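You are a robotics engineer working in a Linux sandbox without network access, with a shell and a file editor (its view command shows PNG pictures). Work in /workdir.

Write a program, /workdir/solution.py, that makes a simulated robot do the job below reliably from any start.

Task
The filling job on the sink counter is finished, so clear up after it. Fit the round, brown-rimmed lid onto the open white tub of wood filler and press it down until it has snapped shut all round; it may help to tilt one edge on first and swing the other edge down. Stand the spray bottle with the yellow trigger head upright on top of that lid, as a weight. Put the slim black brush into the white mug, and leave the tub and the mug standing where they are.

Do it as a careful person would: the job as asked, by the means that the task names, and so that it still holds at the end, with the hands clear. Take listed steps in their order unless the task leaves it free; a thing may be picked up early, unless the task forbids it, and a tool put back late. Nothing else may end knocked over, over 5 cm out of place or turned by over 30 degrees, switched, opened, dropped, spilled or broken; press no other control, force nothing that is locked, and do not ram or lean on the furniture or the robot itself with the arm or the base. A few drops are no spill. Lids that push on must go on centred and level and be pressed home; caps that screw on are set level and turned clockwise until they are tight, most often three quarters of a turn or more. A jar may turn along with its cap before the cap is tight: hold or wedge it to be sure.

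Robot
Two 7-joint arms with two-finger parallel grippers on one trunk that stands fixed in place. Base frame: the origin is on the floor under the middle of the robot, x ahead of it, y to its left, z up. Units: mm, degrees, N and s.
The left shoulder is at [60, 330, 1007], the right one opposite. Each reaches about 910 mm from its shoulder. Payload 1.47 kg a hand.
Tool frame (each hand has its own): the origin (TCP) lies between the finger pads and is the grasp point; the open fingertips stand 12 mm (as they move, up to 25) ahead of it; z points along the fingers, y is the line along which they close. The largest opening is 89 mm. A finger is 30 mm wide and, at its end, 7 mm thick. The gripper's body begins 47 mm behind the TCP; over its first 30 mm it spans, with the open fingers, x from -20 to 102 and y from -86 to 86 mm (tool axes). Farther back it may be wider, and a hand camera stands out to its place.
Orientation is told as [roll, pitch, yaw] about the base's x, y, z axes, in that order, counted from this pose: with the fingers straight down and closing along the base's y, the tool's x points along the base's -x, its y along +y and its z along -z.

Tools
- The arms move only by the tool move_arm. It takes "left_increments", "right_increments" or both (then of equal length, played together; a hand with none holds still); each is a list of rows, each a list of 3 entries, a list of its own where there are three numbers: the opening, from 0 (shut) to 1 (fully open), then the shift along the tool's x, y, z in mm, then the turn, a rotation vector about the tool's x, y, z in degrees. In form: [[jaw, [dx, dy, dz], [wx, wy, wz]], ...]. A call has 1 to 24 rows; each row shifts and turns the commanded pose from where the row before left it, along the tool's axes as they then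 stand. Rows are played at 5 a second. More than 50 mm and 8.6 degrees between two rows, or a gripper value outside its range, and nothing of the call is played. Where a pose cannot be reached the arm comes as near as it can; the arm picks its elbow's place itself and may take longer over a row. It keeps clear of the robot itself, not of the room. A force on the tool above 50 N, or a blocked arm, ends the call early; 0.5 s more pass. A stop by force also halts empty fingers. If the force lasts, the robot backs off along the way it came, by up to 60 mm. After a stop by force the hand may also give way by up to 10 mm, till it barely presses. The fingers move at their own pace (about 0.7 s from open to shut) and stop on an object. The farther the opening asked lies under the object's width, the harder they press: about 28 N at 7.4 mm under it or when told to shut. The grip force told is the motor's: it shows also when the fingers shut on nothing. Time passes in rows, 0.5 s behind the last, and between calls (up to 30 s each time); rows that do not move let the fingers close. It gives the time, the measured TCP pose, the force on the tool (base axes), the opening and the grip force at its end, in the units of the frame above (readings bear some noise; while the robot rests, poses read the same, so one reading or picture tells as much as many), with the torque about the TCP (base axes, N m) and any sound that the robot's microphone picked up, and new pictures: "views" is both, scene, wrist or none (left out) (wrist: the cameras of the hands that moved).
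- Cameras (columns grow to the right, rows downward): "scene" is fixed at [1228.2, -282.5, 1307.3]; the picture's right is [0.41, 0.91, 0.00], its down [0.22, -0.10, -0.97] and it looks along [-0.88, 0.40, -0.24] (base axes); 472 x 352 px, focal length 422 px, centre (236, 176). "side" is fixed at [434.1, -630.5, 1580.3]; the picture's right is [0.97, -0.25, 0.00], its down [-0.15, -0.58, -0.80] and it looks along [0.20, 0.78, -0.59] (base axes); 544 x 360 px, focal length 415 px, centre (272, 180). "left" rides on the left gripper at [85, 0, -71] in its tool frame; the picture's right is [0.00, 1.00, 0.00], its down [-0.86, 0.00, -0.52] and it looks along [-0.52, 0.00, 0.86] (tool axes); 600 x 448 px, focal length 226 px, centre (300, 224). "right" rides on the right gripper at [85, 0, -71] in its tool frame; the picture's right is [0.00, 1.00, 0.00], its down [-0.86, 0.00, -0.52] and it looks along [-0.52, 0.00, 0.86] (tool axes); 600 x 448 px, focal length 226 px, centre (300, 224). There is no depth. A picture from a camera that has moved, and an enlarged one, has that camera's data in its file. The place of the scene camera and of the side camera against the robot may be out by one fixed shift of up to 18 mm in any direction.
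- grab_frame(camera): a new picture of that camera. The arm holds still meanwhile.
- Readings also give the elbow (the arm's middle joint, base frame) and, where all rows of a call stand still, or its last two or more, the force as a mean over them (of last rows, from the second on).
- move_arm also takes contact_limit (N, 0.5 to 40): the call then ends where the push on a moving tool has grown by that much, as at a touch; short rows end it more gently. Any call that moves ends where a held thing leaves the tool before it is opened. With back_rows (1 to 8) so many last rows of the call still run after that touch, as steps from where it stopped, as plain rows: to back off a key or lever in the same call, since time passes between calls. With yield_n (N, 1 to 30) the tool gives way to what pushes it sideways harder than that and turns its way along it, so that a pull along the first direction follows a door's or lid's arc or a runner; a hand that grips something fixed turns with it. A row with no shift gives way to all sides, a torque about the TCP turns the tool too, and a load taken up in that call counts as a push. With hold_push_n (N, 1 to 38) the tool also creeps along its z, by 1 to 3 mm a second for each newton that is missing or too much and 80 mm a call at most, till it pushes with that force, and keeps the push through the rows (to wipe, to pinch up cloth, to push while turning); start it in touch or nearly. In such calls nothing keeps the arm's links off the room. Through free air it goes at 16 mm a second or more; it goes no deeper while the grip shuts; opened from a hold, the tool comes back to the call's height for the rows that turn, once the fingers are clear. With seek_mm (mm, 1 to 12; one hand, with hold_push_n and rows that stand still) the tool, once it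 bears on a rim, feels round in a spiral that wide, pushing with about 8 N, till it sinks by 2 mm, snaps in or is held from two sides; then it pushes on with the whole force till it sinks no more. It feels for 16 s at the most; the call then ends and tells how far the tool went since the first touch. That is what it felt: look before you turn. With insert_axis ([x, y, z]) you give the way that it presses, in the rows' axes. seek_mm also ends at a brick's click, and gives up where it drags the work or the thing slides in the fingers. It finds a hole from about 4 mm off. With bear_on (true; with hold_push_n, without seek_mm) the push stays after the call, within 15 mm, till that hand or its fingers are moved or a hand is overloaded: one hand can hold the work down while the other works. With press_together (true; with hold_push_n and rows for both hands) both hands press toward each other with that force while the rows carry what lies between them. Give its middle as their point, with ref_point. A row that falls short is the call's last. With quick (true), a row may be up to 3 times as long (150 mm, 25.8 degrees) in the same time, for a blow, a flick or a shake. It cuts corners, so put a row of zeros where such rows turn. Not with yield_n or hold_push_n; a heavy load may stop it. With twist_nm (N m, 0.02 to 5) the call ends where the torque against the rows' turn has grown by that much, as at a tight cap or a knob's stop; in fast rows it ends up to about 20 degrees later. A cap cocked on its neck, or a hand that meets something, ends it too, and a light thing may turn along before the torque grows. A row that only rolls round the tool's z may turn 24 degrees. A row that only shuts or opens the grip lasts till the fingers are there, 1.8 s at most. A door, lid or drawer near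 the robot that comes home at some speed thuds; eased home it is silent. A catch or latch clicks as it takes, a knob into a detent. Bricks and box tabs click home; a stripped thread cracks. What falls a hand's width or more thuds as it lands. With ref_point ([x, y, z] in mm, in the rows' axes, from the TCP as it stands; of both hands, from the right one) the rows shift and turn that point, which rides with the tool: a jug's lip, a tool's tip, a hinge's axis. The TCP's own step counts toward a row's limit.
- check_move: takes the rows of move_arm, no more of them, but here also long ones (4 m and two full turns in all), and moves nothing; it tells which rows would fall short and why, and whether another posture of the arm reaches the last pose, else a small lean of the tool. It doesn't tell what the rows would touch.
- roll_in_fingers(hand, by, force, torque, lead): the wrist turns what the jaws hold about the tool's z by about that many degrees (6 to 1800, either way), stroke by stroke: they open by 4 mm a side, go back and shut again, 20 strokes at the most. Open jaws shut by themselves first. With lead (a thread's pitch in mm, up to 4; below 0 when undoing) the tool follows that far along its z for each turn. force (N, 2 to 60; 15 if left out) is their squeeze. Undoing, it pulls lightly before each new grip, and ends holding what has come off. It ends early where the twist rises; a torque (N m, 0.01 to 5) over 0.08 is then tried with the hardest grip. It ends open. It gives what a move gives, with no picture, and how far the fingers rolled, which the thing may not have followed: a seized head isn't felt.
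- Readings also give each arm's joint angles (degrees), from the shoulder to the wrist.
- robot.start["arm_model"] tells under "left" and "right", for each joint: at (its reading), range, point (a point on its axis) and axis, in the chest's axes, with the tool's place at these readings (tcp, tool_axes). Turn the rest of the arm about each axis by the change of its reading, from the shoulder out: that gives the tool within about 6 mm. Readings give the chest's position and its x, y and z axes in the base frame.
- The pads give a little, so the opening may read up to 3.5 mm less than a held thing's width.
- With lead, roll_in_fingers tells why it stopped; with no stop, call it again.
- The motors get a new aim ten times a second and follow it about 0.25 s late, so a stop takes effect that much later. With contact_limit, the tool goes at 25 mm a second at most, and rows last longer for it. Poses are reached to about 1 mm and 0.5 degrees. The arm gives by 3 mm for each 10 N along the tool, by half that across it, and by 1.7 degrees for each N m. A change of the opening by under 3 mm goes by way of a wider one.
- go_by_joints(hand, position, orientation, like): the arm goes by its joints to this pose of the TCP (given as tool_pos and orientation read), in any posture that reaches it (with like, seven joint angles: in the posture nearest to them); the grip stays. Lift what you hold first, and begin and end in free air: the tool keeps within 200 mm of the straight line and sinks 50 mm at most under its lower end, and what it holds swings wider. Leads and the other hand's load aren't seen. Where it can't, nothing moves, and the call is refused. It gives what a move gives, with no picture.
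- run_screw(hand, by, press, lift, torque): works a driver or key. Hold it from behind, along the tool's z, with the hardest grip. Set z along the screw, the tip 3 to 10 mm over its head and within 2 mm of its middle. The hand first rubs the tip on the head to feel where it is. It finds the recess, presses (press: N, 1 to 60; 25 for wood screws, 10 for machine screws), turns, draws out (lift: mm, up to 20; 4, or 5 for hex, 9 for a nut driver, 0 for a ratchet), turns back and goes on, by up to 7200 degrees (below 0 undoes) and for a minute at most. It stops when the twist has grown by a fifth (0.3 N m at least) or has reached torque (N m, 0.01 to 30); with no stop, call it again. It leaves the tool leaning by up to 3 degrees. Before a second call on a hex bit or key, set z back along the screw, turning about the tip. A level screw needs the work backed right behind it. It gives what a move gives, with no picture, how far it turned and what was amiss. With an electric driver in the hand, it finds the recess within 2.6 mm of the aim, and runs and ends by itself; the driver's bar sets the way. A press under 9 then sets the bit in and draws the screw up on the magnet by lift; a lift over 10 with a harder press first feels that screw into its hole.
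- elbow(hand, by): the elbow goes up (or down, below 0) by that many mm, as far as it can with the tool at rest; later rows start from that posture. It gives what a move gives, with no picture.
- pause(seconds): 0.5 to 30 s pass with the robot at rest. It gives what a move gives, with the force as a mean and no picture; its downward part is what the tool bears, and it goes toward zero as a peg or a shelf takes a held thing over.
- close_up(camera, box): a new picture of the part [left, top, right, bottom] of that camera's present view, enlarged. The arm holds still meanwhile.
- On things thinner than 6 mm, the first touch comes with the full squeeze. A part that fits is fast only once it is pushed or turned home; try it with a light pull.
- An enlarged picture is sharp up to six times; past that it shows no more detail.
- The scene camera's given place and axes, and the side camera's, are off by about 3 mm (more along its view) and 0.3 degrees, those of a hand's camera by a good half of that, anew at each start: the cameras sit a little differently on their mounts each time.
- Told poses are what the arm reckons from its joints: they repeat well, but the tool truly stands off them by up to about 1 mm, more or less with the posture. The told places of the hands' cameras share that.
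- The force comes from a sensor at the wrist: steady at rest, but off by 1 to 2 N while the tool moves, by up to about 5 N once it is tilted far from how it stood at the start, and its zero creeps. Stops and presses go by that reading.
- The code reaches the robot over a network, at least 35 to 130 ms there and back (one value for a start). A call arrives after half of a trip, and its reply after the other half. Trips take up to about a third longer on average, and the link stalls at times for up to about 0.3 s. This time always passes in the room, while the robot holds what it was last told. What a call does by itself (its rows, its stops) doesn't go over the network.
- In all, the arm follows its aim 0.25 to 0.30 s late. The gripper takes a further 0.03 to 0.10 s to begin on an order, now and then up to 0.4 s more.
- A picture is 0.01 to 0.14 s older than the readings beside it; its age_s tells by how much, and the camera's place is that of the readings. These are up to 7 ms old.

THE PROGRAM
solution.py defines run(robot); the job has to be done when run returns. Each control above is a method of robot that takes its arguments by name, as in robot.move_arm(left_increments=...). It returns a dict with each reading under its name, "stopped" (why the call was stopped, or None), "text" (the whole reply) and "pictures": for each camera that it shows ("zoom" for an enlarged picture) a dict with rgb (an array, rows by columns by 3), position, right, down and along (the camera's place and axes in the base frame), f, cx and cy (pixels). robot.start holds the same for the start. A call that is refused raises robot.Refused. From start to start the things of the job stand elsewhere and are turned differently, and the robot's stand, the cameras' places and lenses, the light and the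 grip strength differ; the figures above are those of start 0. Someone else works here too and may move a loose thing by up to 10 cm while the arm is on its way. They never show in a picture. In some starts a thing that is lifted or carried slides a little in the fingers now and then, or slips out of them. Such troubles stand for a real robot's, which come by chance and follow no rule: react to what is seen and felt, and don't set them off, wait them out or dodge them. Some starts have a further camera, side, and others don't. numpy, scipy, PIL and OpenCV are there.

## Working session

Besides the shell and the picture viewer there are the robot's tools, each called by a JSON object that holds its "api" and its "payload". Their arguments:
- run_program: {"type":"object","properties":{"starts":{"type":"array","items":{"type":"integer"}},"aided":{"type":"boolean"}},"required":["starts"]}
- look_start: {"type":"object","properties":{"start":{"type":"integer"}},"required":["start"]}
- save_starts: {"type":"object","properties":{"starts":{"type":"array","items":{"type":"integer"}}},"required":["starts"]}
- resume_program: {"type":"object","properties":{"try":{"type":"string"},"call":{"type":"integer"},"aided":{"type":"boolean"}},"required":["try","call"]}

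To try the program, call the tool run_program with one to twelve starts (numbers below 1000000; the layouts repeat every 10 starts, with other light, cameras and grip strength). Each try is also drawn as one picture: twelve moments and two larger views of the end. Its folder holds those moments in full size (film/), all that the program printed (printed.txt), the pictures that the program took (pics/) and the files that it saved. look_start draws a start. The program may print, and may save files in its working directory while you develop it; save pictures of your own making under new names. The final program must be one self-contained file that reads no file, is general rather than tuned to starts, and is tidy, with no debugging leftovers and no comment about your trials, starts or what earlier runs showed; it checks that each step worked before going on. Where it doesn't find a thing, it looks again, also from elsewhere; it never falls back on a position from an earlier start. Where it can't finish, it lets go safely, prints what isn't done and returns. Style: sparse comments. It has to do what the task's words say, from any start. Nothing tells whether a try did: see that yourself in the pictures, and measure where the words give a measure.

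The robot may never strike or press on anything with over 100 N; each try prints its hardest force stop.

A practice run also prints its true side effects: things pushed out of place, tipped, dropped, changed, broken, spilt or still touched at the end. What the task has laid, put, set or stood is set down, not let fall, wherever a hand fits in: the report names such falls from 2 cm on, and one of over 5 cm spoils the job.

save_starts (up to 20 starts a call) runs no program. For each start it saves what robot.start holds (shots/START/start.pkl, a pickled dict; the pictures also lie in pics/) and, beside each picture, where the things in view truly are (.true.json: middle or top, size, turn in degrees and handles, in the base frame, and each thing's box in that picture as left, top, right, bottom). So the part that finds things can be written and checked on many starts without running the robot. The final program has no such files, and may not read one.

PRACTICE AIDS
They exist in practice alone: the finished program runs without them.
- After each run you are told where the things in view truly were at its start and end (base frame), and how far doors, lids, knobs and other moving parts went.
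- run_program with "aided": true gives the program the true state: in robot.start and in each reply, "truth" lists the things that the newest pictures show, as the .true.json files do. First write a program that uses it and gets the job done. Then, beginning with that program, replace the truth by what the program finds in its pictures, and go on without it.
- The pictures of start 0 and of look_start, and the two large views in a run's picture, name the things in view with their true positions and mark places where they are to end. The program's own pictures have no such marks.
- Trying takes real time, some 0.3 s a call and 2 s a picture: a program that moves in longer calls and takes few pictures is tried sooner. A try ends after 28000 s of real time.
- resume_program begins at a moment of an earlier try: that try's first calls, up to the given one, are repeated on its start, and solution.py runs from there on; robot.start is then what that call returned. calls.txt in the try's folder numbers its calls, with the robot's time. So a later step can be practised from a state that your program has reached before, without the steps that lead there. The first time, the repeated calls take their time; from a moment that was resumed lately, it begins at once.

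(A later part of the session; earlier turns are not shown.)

{"api": "resume_program", "payload": {"try": "061_start98", "call": 226}}

```text
start 98: the program ran to its end; ended at 310 s after 0 calls; force stops 0; side effects: none; picture: runs/063_start98/film.png
truly, at the start (base frame, mm): wood filler tub middle [628.0, -175.0, 990.0], turned -45.0 degrees; spray bottle of green cleaner middle [590.0, 138.0, 1064.0], turned -45.0 degrees; lid middle [508.0, -281.0, 950.0], turned -45.0 degrees; black detail brush middle [563.0, -109.0, 949.0], turned 43.0 degrees; enamel mug middle [695.0, -45.0, 985.0], turned -45.0 degrees; spray trigger middle [570.0, 158.0, 1196.0], turned to -0.0 degrees (shut 0.0, open 18.0); spray head middle [585.0, 143.0, 1100.0], turned -45.0 degrees
truly, at the end (base frame, mm): wood filler tub middle [627.0, -175.0, 990.0], turned -45.0 degrees; spray bottle of green cleaner middle [628.0, -173.0, 1158.0], turned -51.0 degrees; lid middle [627.0, -175.0, 1034.0], turned -45.0 degrees; black detail brush middle [563.0, -109.0, 949.0], turned 43.0 degrees; enamel mug middle [695.0, -45.0, 985.0], turned -45.0 degrees; spray trigger middle [610.0, -151.0, 1290.0], turned to -0.0 degrees (shut 0.0, open 18.0); spray head middle [623.0, -168.0, 1195.0], turned -51.0 degrees; swing spout middle [918.0, -323.0, 1069.0], turned to 0.0 degrees (shut -35.0, open 70.0)
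truly, parts that move: spray trigger turns from 0 (shut) to 18 (open) degrees: -0 at the start, -0 to -0 on the way, -0 at the end; swing spout turns from -35 (shut) to 70 (open) degrees: 0 at the start, 0 to 0 on the way, 0 at the end; hot tap turns from 0 (shut) to 85 (open) degrees: 0 at the start, 0 to 0 on the way, 0 at the end; cold tap turns from 0 (shut) to 85 (open) degrees: 0 at the start, 0 to 0 on the way, 0 at the end
clock: 310.2
left_tool_pos: [303.1, 223.3, 1357.2]
left_orientation: [0.3, -35.8, -43.3]
left_ft_force: [-0.3, 0.6, -0.3]
left_moment: [-0.09, -0.05, -0.04]
left_opening: 88.9
left_grasp_force: 0.1
left_joint angles: [-6.2, -43.0, 2.2, 96.8, 27.2, 98.8, 143.3]
left_elbow: [-100.2, 310.0, 1257.1]
right_tool_pos: [548.6, -229.9, 1221.4]
right_orientation: [-117.3, 90.0, 98.0]
right_ft_force: [0.6, 0.5, 0.1]
right_moment: [-0.02, 0.01, -0.05]
right_opening: 76.3
right_grasp_force: 0.1
right_joint angles: [-112.0, 38.8, 114.2, 141.7, -54.3, -27.7, 13.0]
right_elbow: [41.9, -503.2, 1249.1]
right joints allow a turn about the tool's z of: [330.0, -220.0]
chest position: [-0.1, -0.1, 1007.1]
chest axes: [[1.0, 0.0, 0.0], [0.0, 1.0, 0.0], [0.0, 0.0, 1.0]]
```

{"api": "resume_program", "payload": {"try": "061_start98", "call": 227}}

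```text
start 98: the program ran to its end; ended at 313 s after 0 calls; force stops 0; side effects: none; picture: runs/064_start98/film.png
truly, at the start (base frame, mm): wood filler tub middle [628.0, -175.0, 990.0], turned -45.0 degrees; spray bottle of green cleaner middle [590.0, 138.0, 1064.0], turned -45.0 degrees; lid middle [508.0, -281.0, 950.0], turned -45.0 degrees; black detail brush middle [563.0, -109.0, 949.0], turned 43.0 degrees; enamel mug middle [695.0, -45.0, 985.0], turned -45.0 degrees; spray trigger middle [570.0, 158.0, 1196.0], turned to -0.0 degrees (shut 0.0, open 18.0); spray head middle [585.0, 143.0, 1100.0], turned -45.0 degrees
truly, at the end (base frame, mm): wood filler tub middle [627.0, -175.0, 990.0], turned -45.0 degrees; spray bottle of green cleaner middle [628.0, -173.0, 1158.0], turned -51.0 degrees; lid middle [627.0, -175.0, 1034.0], turned -45.0 degrees; black detail brush middle [563.0, -109.0, 949.0], turned 43.0 degrees; enamel mug middle [695.0, -45.0, 985.0], turned -45.0 degrees; spray trigger middle [610.0, -151.0, 1290.0], turned to -0.0 degrees (shut 0.0, open 18.0); spray head middle [623.0, -168.0, 1195.0], turned -51.0 degrees
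truly, parts that move: spray trigger turns from 0 (shut) to 18 (open) degrees: -0 at the start, -0 to -0 on the way, -0 at the end; swing spout turns from -35 (shut) to 70 (open) degrees: 0 at the start, 0 to 0 on the way, 0 at the end
clock: 313.3
left_tool_pos: [303.0, 223.4, 1357.2]
left_orientation: [0.3, -35.8, -43.3]
left_ft_force: [-0.3, 0.3, 0.1]
left_moment: [-0.04, -0.01, -0.01]
left_opening: 88.9
left_grasp_force: 0.1
left_joint angles: [-6.2, -43.0, 2.2, 96.8, 27.2, 98.8, 143.4]
left_elbow: [-100.2, 310.0, 1257.1]
right_tool_pos: [436.7, -217.8, 1325.8]
right_orientation: [-58.8, 88.0, 163.6]
right_ft_force: [0.7, -0.2, -0.2]
right_moment: [-0.01, -0.02, 0.08]
right_opening: 76.3
right_grasp_force: 0.1
right_joint angles: [-154.9, 33.5, 147.6, 123.8, -104.2, -43.9, 86.5]
right_elbow: [-41.1, -408.2, 1276.1]
chest position: [-0.2, 0.0, 1007.1]
chest axes: [[1.0, 0.0, 0.0], [0.0, 1.0, -0.0001], [0.0, 0.0001, 1.0]]
```

{"api": "resume_program", "payload": {"try": "061_start98", "call": 228}}

```text
start 98: the program ran to its end; ended at 318 s after 0 calls; force stops 0; side effects: none; picture: runs/065_start98/film.png
truly, at the start (base frame, mm): wood filler tub middle [628.0, -175.0, 990.0], turned -45.0 degrees; spray bottle of green cleaner middle [590.0, 138.0, 1064.0], turned -45.0 degrees; lid middle [508.0, -281.0, 950.0], turned -45.0 degrees; black detail brush middle [563.0, -109.0, 949.0], turned 43.0 degrees; enamel mug middle [695.0, -45.0, 985.0], turned -45.0 degrees; spray trigger middle [570.0, 158.0, 1196.0], turned to -0.0 degrees (shut 0.0, open 18.0); spray head middle [585.0, 143.0, 1100.0], turned -45.0 degrees
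truly, at the end (base frame, mm): wood filler tub middle [627.0, -175.0, 990.0], turned -45.0 degrees; spray bottle of green cleaner middle [628.0, -173.0, 1158.0], turned -51.0 degrees; lid middle [627.0, -175.0, 1034.0], turned -45.0 degrees; black detail brush middle [563.0, -109.0, 949.0], turned 43.0 degrees; enamel mug middle [695.0, -45.0, 985.0], turned -45.0 degrees; spray trigger middle [610.0, -151.0, 1290.0], turned to -0.0 degrees (shut 0.0, open 18.0); spray head middle [623.0, -168.0, 1195.0], turned -51.0 degrees
truly, parts that move: spray trigger turns from 0 (shut) to 18 (open) degrees: -0 at the start, -0 to -0 on the way, -0 at the end; swing spout turns from -35 (shut) to 70 (open) degrees: 0 at the start, 0 to 0 on the way, 0 at the end
clock: 317.6
left_tool_pos: [303.1, 223.3, 1357.2]
left_orientation: [0.3, -35.8, -43.3]
left_ft_force: [-0.6, 0.3, -0.2]
left_moment: [-0.05, -0.08, -0.01]
left_opening: 88.9
left_grasp_force: 0.1
left_joint angles: [-6.2, -43.0, 2.2, 96.9, 27.2, 98.8, 143.3]
left_elbow: [-100.2, 310.0, 1257.1]
right_tool_pos: [298.0, -343.8, 1354.3]
right_orientation: [178.1, 89.9, 33.4]
right_ft_force: [0.7, -0.3, 0.1]
right_moment: [-0.02, 0.01, 0.07]
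right_opening: 76.3
right_grasp_force: 0.1
right_joint angles: [-43.7, -34.1, -15.5, 123.3, -98.4, -91.9, 89.8]
right_elbow: [-38.1, -256.2, 1278.1]
chest position: [-0.1, -0.1, 1007.1]
chest axes: [[1.0, -0.0001, 0.0], [0.0001, 1.0, 0.0], [0.0, 0.0, 1.0]]
```

```bash
cd /workdir; ls; wc -l src/*; cat final.sh build.sh; cat src/d_motion.py
```

```text
__pycache__
arg.json
build.sh
calls.py
deveyes.py
devlib.py
devlog.py
devres.py
devres2.py
devworld.py
dset.py
ed.py
fallback_040.py
final.sh
final_054.py
lib.py
mont.py
noside.txt
o1.txt
o2.txt
pics
roommap.py
runs
shots
showlook.py
sl.py
sl2.py
sol_dev.py
solution.py
src
src_bak1
src_bak2
src_bak3
src_bak4
src_bak5
src_bak6
start0
summ.py
t_abs.py
t_askew.py
t_brush.py
t_cal.py
t_counter.py
t_dbg.py
t_det.py
t_glance.py
t_handle.py
t_held.py
t_held2.py
t_inmug.py
t_inmug2.py
t_mem.py
t_mug.py
t_over.py
t_peer.py
t_pick.py
t_pinch.py
t_plan.py
t_plan2.py
t_plan3.py
t_push.py
t_sum.py
t_surv.py
t_sweep.py
t_swing.py
t_swing2.py
t_top.py
t_ways.py
t_x.py
tools_truth.py
vis.py
      0 src/__pycache__
    197 src/a_geom.py
     93 src/b_room.py
    308 src/c_vision.py
     82 src/c_zcounter.py
    292 src/d_motion.py
    224 src/e_ways.py
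    273 src/f_eyes.py
    521 src/g_job.py
     17 src/h_run.py
   2007 total
#!/bin/bash
cd /workdir; ./build.sh; grep -v '#dbg' lib.py > solution.py
python - <<'P'
import ast,re,collections
s=open('/workdir/solution.py').read(); t=ast.parse(s)
words=collections.Counter(re.findall(r'[A-Za-z_]\w*',s))
for n in ast.walk(t):
    if isinstance(n,(ast.FunctionDef,ast.ClassDef)) and words[n.name]<2 and n.name!='run': print('unused',n.name)
    if isinstance(n,ast.Name) and isinstance(n.ctx,ast.Store) and words[n.id]<2: print('unused',n.id)
    if isinstance(n,ast.Attribute) and isinstance(n.ctx,ast.Store) and words[n.attr]<2: print('unused attr',n.attr)
    if isinstance(n,ast.FunctionDef):
        st={m.id for m in ast.walk(n) if isinstance(m,ast.Name) and isinstance(m.ctx,ast.Store)}|{a.arg for a in n.args.args}
        ld={m.id for m in ast.walk(n) if isinstance(m,ast.Name) and isinstance(m.ctx,ast.Load)}
        for v in st-ld-{'_','self'}: print('unused local',n.name,v)
print(len(s.splitlines()),'lines; longest',max(map(len,s.splitlines())),'; >125:',sum(len(l)>125 for l in s.splitlines()))
P
#!/bin/bash
cd /workdir; cat src/[a-y]_*.py > lib.py


# ---------------------------------------------------------------- motion

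class Stop:
    """A pose on a way, with the opening, the load and the things it may touch on the way to it."""

    def __init__(self, pos, rot, opening, touch=(), load=None):
        self.pose, self.opening, self.touch, self.load = (pos, rot), opening, tuple(touch), load


class Load:
    """A held thing, as points in the tool frame."""

    def __init__(self, name, points, pose):
        self.name, self.points = name, (points - pose[0]) @ pose[1]


class Way:
    """One way to do a step: its stops, a cost, and whatever the step wants to keep with it."""

    def __init__(self, arm, stops, cost=0.0, **notes):
        self.arm, self.stops, self.cost, self.posture = arm, stops, cost, None
        self.__dict__.update(notes)


class Arm:
    def __init__(self, robot, room, hand):
        self.robot, self.room, self.hand = robot, room, hand
        self.chain = Chain(robot.start, hand)
        self.other = self.load = self.held_width = None
        self.random = np.random.default_rng(0)
        self.read(robot.start)
        self.aim, self.asked = (self.pos, self.rot), min(self.opening, MAX_OPENING)

    def read(self, reply):
        self.reply = reply
        for sound in re.findall(r"\b(snap|pop)\b", reply["text"].partition("heard:")[2].partition("\n")[0]):
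            self.room.sound = sound
        self.pos = np.array(reply[self.hand + "_tool_pos"], float)
        self.rot = Rotation.from_euler("xyz", reply[self.hand + "_orientation"], degrees=True).as_matrix() @ TOOL_DOWN
        self.force = np.array(reply[self.hand + "_ft_force"], float)
        self.moment = np.array(reply[self.hand + "_moment"], float) * 1000
        self.opening = reply[self.hand + "_opening"]
        self.posture = np.radians(reply[self.hand + "_joint angles"])
        return reply

    # Clearance

    def bulk(self):
        """Balls that cover this arm, its hand and its load as they stand."""
        centres = self.chain.balls(self.posture[None])[0][0]
        extra = np.array([[0, 0, -115], [0, 0, -65], [0, 0, 0], [92, 0, -78]])
        radii = [70, 60 + 0.35 * self.opening, 28 + 0.4 * self.opening, 32]
        if self.load:
            extra = np.vstack([extra, self.load.points[::3]])
            radii += [20] * len(self.load.points[::3])
        return np.vstack([centres, self.pos + extra @ self.rot.T]), np.concatenate([Chain.RADII, radii])

    def solids(self):
        """Convex sets of points that cover the arm and its hand."""
        ball = unit(box_points((-1, -1, -1), (1, 1, 1), 1))
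        balls = [centre + ball * radius for centre, radius in zip(self.chain.balls(self.posture[None])[0][0], Chain.RADII)]
        links = [np.vstack(balls[i:i + 2]) for i in (0, 1, 2, 3, 4, 5, 6, 8, 9)]
        return links + [self.pos + part @ self.rot.T for part in hand_solids(self.opening)]

    def other_distance(self, points):
        centres, radii = self.other.bulk()
        flat = points.reshape(-1, 3)
        squares = (flat ** 2).sum(1)[:, None] - 2 * flat @ centres.T + (centres ** 2).sum(1)
        return (np.sqrt(np.maximum(squares, 0)) - radii).min(1).reshape(points.shape[:-1]) - 10

    def hand_clearance(self, pos, rot, opening, touch=(), load=None):
        held = (load.name,) if load else ()
        body, fingers = hand_points(round(opening))
        parts = [(body, held), (fingers, touch + held)] + ([(load.points, touch + held)] if load else [])
        least = np.full(len(pos), np.inf)
        for points, skip in parts:
            placed = pos[:, None] + points @ rot.transpose(0, 2, 1)
            least = np.minimum(least, self.room.distance(placed, skip).min(1))
            least = np.minimum(least, self.other_distance(placed[:, ::3]).min(1))
        return least

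    def link_clearance(self, q, load=None):
        centres, tcp, tool = self.chain.balls(q)
        outer, radii = centres[:, 3:], Chain.RADII[3:]
        skip = (load.name,) if load else ()
        least = (np.minimum(self.room.distance(outer, skip), self.other_distance(outer)) - radii).min(1)
        hand = tcp[:, None] + np.array([[0, 0, -250], [0, 0, -100], [0, 0, -10], [92, 0, -78]]) @ tool.transpose(0, 2, 1)
        gaps = np.linalg.norm(hand[:, :, None] - centres[:, None, :4], axis=3) - Chain.RADII[:4]
        least = np.minimum(least, (gaps - np.array([60, 70, 50, 35])[:, None]).min((1, 2)))
        fold = np.linalg.norm(hand[:, 1:, None] - centres[:, None, 4:6], axis=3) - Chain.RADII[4:6]
        return np.minimum(least, (fold - np.array([62, 50, 35])[:, None]).min((1, 2)))

    def clearance(self, q):
        """Room around the whole arm as it is now equipped, in these postures."""
        tcp, tool = self.chain.forward(q)[:2]
        return np.minimum(self.link_clearance(q, self.load) + 15,
                          self.hand_clearance(tcp, tool, max(self.asked, self.opening), (), self.load))

    # Planning

    def trace(self, stops):
        """The poses along the stops, and the hand's least clearance on them."""
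        poses, least = [], np.inf
        for before, stop in zip([None] + stops, stops):
            part = between(before.pose, stop.pose, 30, 10) if before else [stop.pose]
            pos, rot = (np.array(column) for column in zip(*part))
            least = min(least, self.hand_clearance(pos, rot, stop.opening, stop.touch, stop.load).min())
            poses += part
        return poses, least

    def rate(self, ways, from_here):
        """Give each way its best first posture and a worth; -inf where the arm cannot follow it."""
        seeds = self.posture[None] if from_here else np.vstack([self.posture, self.chain.seeds(self.random, 11)])
        owner = np.repeat(np.arange(len(ways)), len(seeds))
        longest = max(len(way.poses) for way in ways)
        padded = [way.poses + way.poses[-1:] * (longest - len(way.poses)) for way in ways]
        pos = np.array([[pose[0] for pose in poses] for poses in padded])
        rot = np.array([[pose[1] for pose in poses] for poses in padded])
        q, fine = self.chain.solve(np.tile(seeds, (len(ways), 1)), pos[owner, 0], rot[owner, 0], 30)
        first, room, slack = q, np.full(len(q), 40.0), np.full(len(q), 25.0)
        held = next((stop.load for stop in ways[0].stops if stop.load), None)
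        for i in range(longest):
            q, first, owner, room, slack = (a[fine] for a in (q, first, owner, room, slack))
            if not len(q):
                break
            before = q
            q, fine = self.chain.solve(q, pos[owner, i], rot[owner, i], 5)
            room, slack = np.minimum(room, self.link_clearance(q, held)), np.minimum(slack, self.chain.slack(q))
            fine &= (room > 0) & (slack > 2) & (np.abs(q - before).max(1) < 0.6)
        for way in ways:
            way.worth = -np.inf
        for i in np.nonzero(fine[:len(q)])[0]:
            way = ways[owner[i]]
            worth = way.merit + 0.5 * room[i] + 0.8 * slack[i] - 1.5 * length(first[i] - self.posture)
            if worth > way.worth:
                way.worth, way.posture = worth, first[i]

    def route(self, goal):
        """Postures to pass on a free way to the goal, or None."""
        start = self.posture
        near = np.minimum(self.clearance(np.array([start, goal])) - 3, 30)

        def free(path):
            q = np.vstack([np.linspace(a, b, math.ceil(np.abs(b - a).max() / 0.06) + 1) for a, b in zip(path, path[1:])])
            need = np.minimum(near[0] + 40 * np.abs(q - start).max(1), near[1] + 40 * np.abs(q - goal).max(1))
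            need = np.minimum(need, 30)
            return all((self.clearance(q[part]) >= need[part]).all() for part in (slice(None, None, 6), slice(None)))

        def backed(q):
            tcp, tool = self.chain.forward(np.tile(q, (24, 1)))[:2]
            shift = self.random.uniform(0, 1, (24, 3)) * [160, 220, 150]
            home = unit(at(self.chain.shoulder - tcp[0], 0))
            tcp = tcp - tool[:, :, 2] * shift[:, :1] + UP * shift[:, 1:2] + home * shift[:, 2:]
            moved, fine = self.chain.solve(np.tile(q, (24, 1)), tcp, tool, 12)
            return [p for p in moved[fine] if free([q, p])] + [q]

        if free([start, goal]):
            return [goal]
        outs, ins = backed(start), backed(goal)
        for spread in (0.0, 0.3, 0.6, 1.0):
            paths = []
            for _ in range(60):
                a, b = outs[self.random.integers(len(outs))], ins[self.random.integers(len(ins))]
                via = np.clip((a + b) / 2 + self.random.normal(0, spread, 7), self.chain.low + 0.1, self.chain.high - 0.1)
                paths.append([start, a, via, b, goal] if spread else [start, a, b, goal])
            for path in sorted(paths, key=lambda path: np.linalg.norm(np.diff(path, axis=0), axis=1).sum()):
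                if free(path):
                    return path[1:]
        return None

    # Acting

    def travel(self, path, pose):
        """Go through the postures, in hops short enough to keep to the planned way, and end at the pose."""
        hops = []
        for a, b in zip([self.posture] + path, path):
            hops += list(np.linspace(a, b, math.ceil(np.abs(b - a).max() / 0.9) + 1)[1:])
        for hop in hops:
            pos, rot = (part[0] for part in self.chain.forward(hop[None])[:2])
            try:
                reply = self.read(self.robot.go_by_joints(hand=self.hand, position=pos.tolist(),
                                                          orientation=orientation(rot), like=np.degrees(hop).tolist()))
            except self.robot.Refused:
                tcp, tool = self.chain.forward(np.linspace(self.posture, hop, 8)[1:])[:2]
                self.move(*zip(tcp, tool))
                continue
            self.aim = (pos, rot)
            self.check_hold()
            if reply["stopped"] or length(self.pos - pos) > 5:
                self.aim = (self.pos, self.rot)
                raise Failed(f"the {self.hand} arm was stopped on its way")
        if length(self.aim[0] - pose[0]) > 0.7 or angle_between(self.aim[1], pose[1]) > 0.3:
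            self.move(pose)

    def play(self, poses, step, degrees, **options):
        """Send the hand along the poses; tells whether it went all the way."""
        way = []
        for pose in poses:
            way += between(way[-1] if way else self.aim, pose, step, degrees)
        for i in range(0, len(way), 24):
            part = [self.aim] + way[i:i + 24]
            rows = [[self.asked / MAX_OPENING, (a[1].T @ (b[0] - a[0])).tolist(),
                     Rotation.from_matrix(a[1].T @ b[1]).as_rotvec(degrees=True).tolist()] for a, b in zip(part, part[1:])]
            reply = self.read(self.robot.move_arm(**{self.hand + "_increments": rows}, **options))
            self.check_hold()
            if reply["stopped"] or "out of reach" in reply["text"] or length(self.pos - part[-1][0]) > 40:
                self.aim = (self.pos, self.rot)
                return False
            self.aim = part[-1]
        return True

    def move(self, *poses, step=30, degrees=7):
        if not self.play(poses, step, degrees):
            raise Failed(f"the {self.hand} hand did not get there ({self.reply['stopped'] or 'out of reach'})")

    def shift(self, by, step=30):
        self.move((self.aim[0] + by, self.aim[1]), step=step)

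    def feel(self, by, limit=2.0, step=1.5):
        """Shift until something is met; tells whether it was."""
        start, rot = self.aim
        if self.play([(start + by, rot)], step, 5, contact_limit=limit):
            return False
        if not self.reply["stopped"]:
            raise Failed(f"the {self.hand} hand is at the end of its reach")
        self.aim = (start + unit(by) * (unit(by) @ (self.pos - start)), rot)
        return True

    def grip(self, opening):
        self.asked = float(opening)
        self.play([self.aim], 1, 1)
        return self.opening

    def take(self, load, least, most, put_back):
        """Shut the fingers on a thing of about this width; put_back() is to undo that after a mishap."""
        before, tare = self.asked, self.weigh()
        if not least < self.grip(0) < most:
            self.grip(before)
            self.shift(-self.aim[1][:, 2] * 45, step=10)
            raise Failed(f"the fingers did not close on the {load.name}")
        load.put_back, load.tare = put_back, tare
        self.load, self.held_width = load, self.opening

    def check_hold(self):
        if self.load and self.opening < self.held_width * 0.4:
            name, self.load, self.aim = self.load.name, None, (self.pos, self.rot)
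            self.play([(self.pos + UP * 25 - self.rot[:, 2] * 25, self.rot)], 12, 5)
            raise Failed(f"the {name} slipped out of the fingers")

    def release(self, opening):
        self.load = None
        self.grip(opening)

    def weigh(self):
        """The steady force and moment on the tool, in its own axes."""
        self.read(self.robot.pause(seconds=0.6))
        self.check_hold()
        return np.array([self.force, self.moment]) @ self.rot


def best_ways(ways, need=6.0, from_here=False, enough=6):
    """The ways that are free and within reach, best first; the poorer ones are left out once there are enough."""
    for way in ways:
        way.poses, clearance = way.arm.trace(way.stops)
        cost = way.cost + way.arm.room.variety * way.arm.random.random()
        way.merit = min(clearance, 25) * 1.5 - cost if clearance >= need else -np.inf
    ways = sorted((way for way in ways if way.merit > -np.inf), key=lambda way: -way.merit)
    good = []
    for i in range(0, len(ways), 60):
        for arm in {way.arm.hand: way.arm for way in ways[i:i + 60]}.values():
            arm.rate([way for way in ways[i:i + 60] if way.arm is arm], from_here)
        good += [way for way in ways[i:i + 60] if way.worth > -np.inf]
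        if len(good) >= enough and max(way.worth for way in good) > ways[i:i + 60][-1].merit + 28:
            break
    return sorted(good, key=lambda way: -way.worth)


def begin(ways, what, need=6.0, least=-np.inf):
    """Take the best way that can be got to, and go to its first stop."""
    for way in [way for way in best_ways(ways, need)[:8] if way.worth > least]:
        arm, first = way.arm, way.stops[0]
        if not arm.load and first.opening < arm.asked - 1:
            arm.grip(first.opening)
        path = arm.route(way.posture)
        if path:
            arm.travel(path, first.pose)
            if not arm.load and first.opening > arm.asked + 1:
                arm.grip(first.opening)
            return way
    raise Failed(f"no free way to {what}")wc: src/__pycache__: Is a directory
```

```bash
cd /workdir; ./final.sh; cat src/a_geom.py src/b_room.py src/h_run.py
```

```text
1992 lines; longest 134 ; >125: 16
"""Clear up the sink counter: lid onto the tub, spray bottle onto the lid, brush into the mug."""
import functools
import itertools
import math
import re

import cv2
import numpy as np
from scipy import ndimage, optimize
from scipy.spatial.transform import Rotation

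HANDS = ("right", "left")
UP = np.array([0.0, 0.0, 1.0])
TOOL_DOWN = np.diag([-1.0, 1.0, -1.0])
CAMERA_PLACE = np.array([85.0, 0.0, -71.0])
CAMERA_AXES = np.array([[0.0, 1.0, 0.0], [-0.856, 0.0, -0.517], [-0.517, 0.0, 0.856]])

# Sizes in mm; a pair is a circle's radius and height.
LID_R, LID_H, LABEL_R, LABEL_H = 57.6, 9.5, 42.3, 8.2
TUB_R, TUB_H = 55.0, 89.0
BAND, FILLER, LIP = ((49.0, 5.1), (49.0, 8.9)), (51.1, 59.4), (53.4, 89.4)
SHUT_H, SEATED_H = 92.0, 93.6  # the lid's top over the counter when snapped shut, and when it only sits on the tub
MUG_R, MUG_H, MUG_RIM, MUG_FOOT = 45.0, 80.0, (43.3, 78.0), (40.5, 2.1)
BOTTLE_R, BOTTLE_H, COLLAR = 42.0, 297.0, (16.3, 223.7, 242.0)
HEAD = ((11, 247), (-13, 247), (-26, 263), (-20, 278), (20, 295), (31, 295), (31, 283))
BRUSH_L, BRUSH_R, BRUSH_HEAD, BRISTLES = 145.0, 4.7, 38.0, 18.0
PROP = 8.5  # how much higher the brush's middle lies when it stands on its bristles
MAX_OPENING = 89.0


class Failed(Exception):
    """A step did not work out."""


class Lost(Failed):
    """A thing was not found from any place."""


# ---------------------------------------------------------------- geometry

def unit(v):
    v = np.asarray(v, float)
    return v / np.linalg.norm(v, axis=-1, keepdims=True)


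def length(v):
    return float(np.linalg.norm(v))


def at(xy, z):
    return np.array([xy[0], xy[1], z], float)


def heading(degrees):
    return np.array([math.cos(math.radians(degrees)), math.sin(math.radians(degrees)), 0.0])


def ring(middle, radius, count=12):
    return np.array([middle + heading(a) * radius for a in np.arange(count) * 360 / count])


def azimuth(v):
    return math.degrees(math.atan2(v[1], v[0]))


def turn(axis, degrees):
    return Rotation.from_rotvec(unit(axis) * math.radians(degrees)).as_matrix()


def tool_axes(z, x):
    z = unit(z)
    x = unit(x - z * np.dot(x, z))
    return np.stack([x, np.cross(z, x), z], 1)


def orientation(rot):
    """Roll, pitch and yaw of the tool, as the robot counts them."""
    m = rot @ TOOL_DOWN
    yaw = math.atan2(m[1, 0], m[0, 0])
    m = turn(UP, -math.degrees(yaw)) @ m
    return np.degrees([math.atan2(-m[1, 2], m[1, 1]), math.atan2(-m[2, 0], m[0, 0]), yaw]).tolist()


def angle_between(ra, rb):
    return math.degrees(Rotation.from_matrix(ra.T @ rb).magnitude())


def between(a, b, step, degrees):
    """Poses on the straight way from pose a (left out) to pose b."""
    spin = Rotation.from_matrix(a[1].T @ b[1]).as_rotvec()
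    n = max(1, math.ceil(length(b[0] - a[0]) / step), math.ceil(math.degrees(length(spin)) / degrees))
    return [(a[0] + (b[0] - a[0]) * i / n, a[1] @ Rotation.from_rotvec(spin * i / n).as_matrix())
            for i in range(1, n + 1)]


def tip_reach(opening):
    """How far the fingertips stand ahead of the TCP."""
    return float(np.interp(opening, [0, 22, 44, 67, 89], [24.8, 25.3, 23.9, 19.9, 12.7]))


def box_points(lo, hi, spacing):
    axes = [np.linspace(a, b, max(2, math.ceil((b - a) / spacing) + 1)) for a, b in zip(lo, hi)]
    grid = np.stack(np.meshgrid(*axes), -1).reshape(-1, 3)
    return grid[(np.isclose(grid, lo) | np.isclose(grid, hi)).any(1)]


@functools.lru_cache(None)
def hand_points(opening):
    """Points on the hand's body and on its fingers, in the tool frame."""
    half, tip = opening / 2, tip_reach(opening)
    body = [box_points((-26, -54, -75), (30, 54, -42), 22), box_points((-34, -55, -150), (37, 55, -95), 36),
            box_points((-56, -20, -117), (-36, 20, -74), 45), box_points((76, -19, -98), (112, 19, -60), 20),
            [[55, 0, -110]]]
    fingers = []
    for side in (-1, 1):
        flip = np.array([1, side, 1])
        body.append(box_points((-7, half + 12, tip - 76), (7, 54 + 0.38 * opening, tip - 62), 25) * flip)
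        body.append(box_points((-14, half, tip - 60), (14, half + 18, tip - 38), 30) * flip)
        fingers.append(box_points((-15, half, tip - 32), (15, half + 14, tip - 13), 20) * flip)
        fingers.append(box_points((-15, half, tip - 0.1), (15, half + 7, tip), 15)[::2] * flip)
    return np.vstack(body), np.vstack(fingers)


def hand_solids(opening):
    """The hand's convex parts, in the tool frame."""
    half, tip = opening / 2, tip_reach(opening)
    parts = [box_points((-28, -55, -70), (30, 55, -45), 200), box_points((-34, -55, -165), (37, 55, -70), 200),
             box_points((40, -19, -115), (112, 19, -66), 200)]
    for flip in ([1, 1, 1], [1, -1, 1]):
        parts.append(np.vstack([box_points((-16, half - 1, tip), (16, half + 8, tip + 1), 200),
                                box_points((-16, half - 1, tip - 45), (16, half + 16, tip - 13), 200)]) * flip)
        parts.append(np.vstack([box_points((-16, half - 1, tip - 60), (16, half + 20, tip - 32), 200),
                                box_points((-9, 40, -75), (9, 58 + 0.38 * opening, tip - 60), 200)]) * flip)
    return parts


def spin_matrices(axis, angles):
    k = np.cross(np.eye(3), axis)
    return np.eye(3) + np.sin(angles)[:, None, None] * k + (1 - np.cos(angles))[:, None, None] * (k @ k)


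class Chain:
    """Kinematics of one arm, for many postures at once (radians)."""

    RADII = np.array([68, 62, 62, 66, 58, 56, 54, 66, 42, 42, 46])

    def __init__(self, start, hand):
        model = start["arm_model"][hand]
        origin, axes = np.array(start["chest position"]), np.array(start["chest axes"])
        self.zero = np.radians(model["at"])
        self.low, self.high = np.radians(model["range"]).T
        self.points = origin + np.array(model["point"]) @ axes
        self.axes = unit(np.array(model["axis"]) @ axes)
        self.tcp = origin + np.array(model["tcp"]) @ axes
        self.tool = Rotation.from_matrix((np.array(model["tool_axes"]) @ axes).T).as_matrix()
        self.shoulder = self.points[0]
        self.low[3] = math.radians(28)  # the elbow is straight a little below this

    def seeds(self, random, count):
        middle, spread = np.radians([[0, 10, 0, 90, 0, 45, 0], [90, 45, 70, 30, 160, 100, 160]])
        return middle + spread * random.uniform(-1, 1, (count, 7))

    def forward(self, q):
        rot, shift = np.broadcast_to(np.eye(3), (len(q), 3, 3)), np.zeros((len(q), 3))
        points, axes = [], []
        for i in range(7):
            points.append(rot @ self.points[i] + shift)
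            axes.append(rot @ self.axes[i])
            rot = rot @ spin_matrices(self.axes[i], q[:, i] - self.zero[i])
            shift = points[-1] - rot @ self.points[i]
        return rot @ self.tcp + shift, rot @ self.tool, np.stack(points, 1), np.stack(axes, 1)

    def solve(self, q, pos, rot, steps):
        """Least joint motion from the postures q to the poses; gives postures and which got there."""
        for step in range(steps + 1):
            tcp, tool, points, axes = self.forward(q)
            error = np.hstack([(pos - tcp) / 300, Rotation.from_matrix(rot @ tool.transpose(0, 2, 1)).as_rotvec()])
            size = np.linalg.norm(error, axis=1)
            if step == steps or size.max() < 0.001:
                return q, size < 0.006
            jac = np.concatenate([np.cross(axes, tcp[:, None] - points) / 300, axes], 2)
            error *= np.minimum(1, 0.5 / np.maximum(size, 1e-9))[:, None]
            gain = np.linalg.solve(jac.transpose(0, 2, 1) @ jac + 0.002 * np.eye(6), error[..., None])
            q = np.clip(q + (jac @ gain)[..., 0], self.low + 0.03, self.high - 0.03)

    def slack(self, q):
        return np.degrees(np.minimum(q - self.low, self.high - q).min(-1))

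    def balls(self, q):
        """Centres of balls (RADII) that cover the links, and the tool's poses."""
        tcp, tool, points, axes = self.forward(q)
        shoulder, upper, elbow, wrist = points[:, 1], points[:, 2], points[:, 3], points[:, 5]
        bend = wrist + axes[:, 4] * np.sum((elbow - wrist) * axes[:, 4], 1, keepdims=True)
        centres = [shoulder, shoulder * 0.6 + upper * 0.4, shoulder * 0.25 + upper * 0.75, elbow]
        centres += [bend + (wrist - bend) * t for t in (0.2, 0.47, 0.74, 1.0)]
        centres += [tcp - tool[:, :, 2] * back for back in (175, 210, 250)]
        return np.stack(centres, 1), tcp, tool


class Counter:
    """The sink counter; u runs along the wall and v towards it, from the corner of the slanting front edge."""

    EDGE = heading(125.2)
    INWARD = heading(35.2)
    EDGE_LENGTH, LEFT_END, SINK_U, SINK_V, WALL_V = 615.0, -355.0, 85.0, 33.0, 578.0

    def __init__(self, corner, degrees):
        self.corner, self.degrees = np.array(corner, float), degrees
        self.top = self.corner[2]
        self.axes = turn(UP, degrees)
        self.edge, self.inward = self.axes @ self.EDGE, self.axes @ self.INWARD

    def local(self, points):
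        return (points - self.corner) @ self.axes

    def inset(self, points):
        """How far inside the front edge."""
        return (points - self.corner) @ self.inward

    def margin(self, points):
        """How far inside the outline of the flat top."""
        u, v, _ = np.moveaxis(self.local(points), -1, 0)
        return np.min([self.inset(points), v, u - self.LEFT_END, self.SINK_U - u, self.WALL_V - v], 0)

    def top_distance(self, points):
        u, v, h = np.moveaxis(self.local(points), -1, 0)
        outside = np.max([-self.inset(points) - 6 * (h < -4), -v - 6, self.LEFT_END - u], 0)
        return np.minimum(corner_distance(outside, h), corner_distance(np.maximum(self.SINK_U - u, -v), h - 9))

    def wall_distance(self, points):
        u, v, h = np.moveaxis(self.local(points), -1, 0)
        jamb = corner_distance(u - self.LEFT_END - 20, self.WALL_V - 35 - v)
        tap = corner_distance(np.maximum(270 - u, 320 - v), h - 170)
        return np.min([self.WALL_V - v, jamb, tap], 0)


def corner_distance(a, b):
    """Signed distance from the region where both a and b are negative."""
    return np.hypot(np.maximum(a, 0), np.maximum(b, 0)) + np.minimum(np.maximum(a, b), 0)


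class Room:
    """The counter and the things on it, each by the middle of its foot."""

    SHAPES = {"lid": [(LID_R, 0, LID_H)], "tub": [(TUB_R, 0, TUB_H)], "mug": [(MUG_R, 0, MUG_H)],
              "bottle": [(BOTTLE_R, 0, 150), (28, 150, 222), (42, 222, BOTTLE_H)]}

    def __init__(self):
        self.counter = None
        self.things, self.cameras = {}, []
        self.brush_axis = self.handle = None  # the ways that the brush's head and the mug's handle point
        self.trigger = np.zeros(3)  # and the bottle's trigger
        self.upturned = False  # whether the lid lies on its face
        self.low_side = None  # where it hangs over, if it lies askew on the tub
        self.sound = None  # what was last heard of the lid: a snap as it shuts, a pop as it comes off
        self.variety = 0  # how much worse than the best a way may be, once the same mishap has come again

    def set_top(self, top):
        """Put the counter, and the things with it, at this height."""
        rise = UP * (top - self.counter.top)
        self.counter.corner, self.counter.top = self.counter.corner + rise, top
        for name in self.things:
            self.things[name] = self.things[name] + rise

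    def solids(self, skip):
        """Convex sets of points that cover the standing things."""
        return [np.vstack([ring(foot + UP * h, r) for h in heights]) for name, foot in self.things.items()
                if name not in skip for r, *heights in self.SHAPES.get(name, [])]

    def thing_distance(self, name, points):
        offset = points - self.things[name]
        if name == "brush":
            along = np.clip(offset @ self.brush_axis, -BRUSH_L / 2, BRUSH_L / 2)
            return np.linalg.norm(offset - along[..., None] * self.brush_axis, axis=-1) - 2 * BRUSH_R
        parts = [(offset, *shape) for shape in self.SHAPES[name]]
        if name == "mug":
            parts.append((offset, 76, 0, 72) if self.handle is None else (offset - self.handle * 56, 22, 0, 72))
        return np.min([corner_distance(np.hypot(p[..., 0], p[..., 1]) - r, np.maximum(low - p[..., 2], p[..., 2] - high))
                       for p, r, low, high in parts], 0)

    def distance(self, points, skip=()):
        x, y, z = np.moveaxis(points, -1, 0)
        found = [np.hypot(x + 135, y) - 35, corner_distance(x - 170, z - 750),
                 corner_distance(np.hypot(x - 60, np.abs(y) - 330) - 65, z - 980)]
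        if self.counter and "wall" not in skip:
            found.append(self.counter.wall_distance(points))
        if self.counter and "counter" not in skip:
            found.append(self.counter.top_distance(points))
        found += [self.thing_distance(name, points) for name in self.things if name not in skip]
        return np.min(found, 0)


def run(robot):
    job = Job(robot)
    try:
        job.survey()
    except job.mishaps as trouble:
        print(f"Nothing is done: {trouble}.")
        return
    shut = job.persist(job.close_tub)
    weighted = shut and job.persist(job.stand_bottle)
    stowed = job.persist(job.stow_brush)
    weighted = weighted and job.persist(job.stand_bottle)  # only looks, if the bottle still stands there
    shut = shut and job.room.sound != "pop"
    for done, what in ((shut, "shutting the tub"), (weighted, "standing the bottle on the lid"),
                       (stowed, "putting the brush into the mug")):
        print(f"{'Done' if done else 'Not done'}: {what}.")
```

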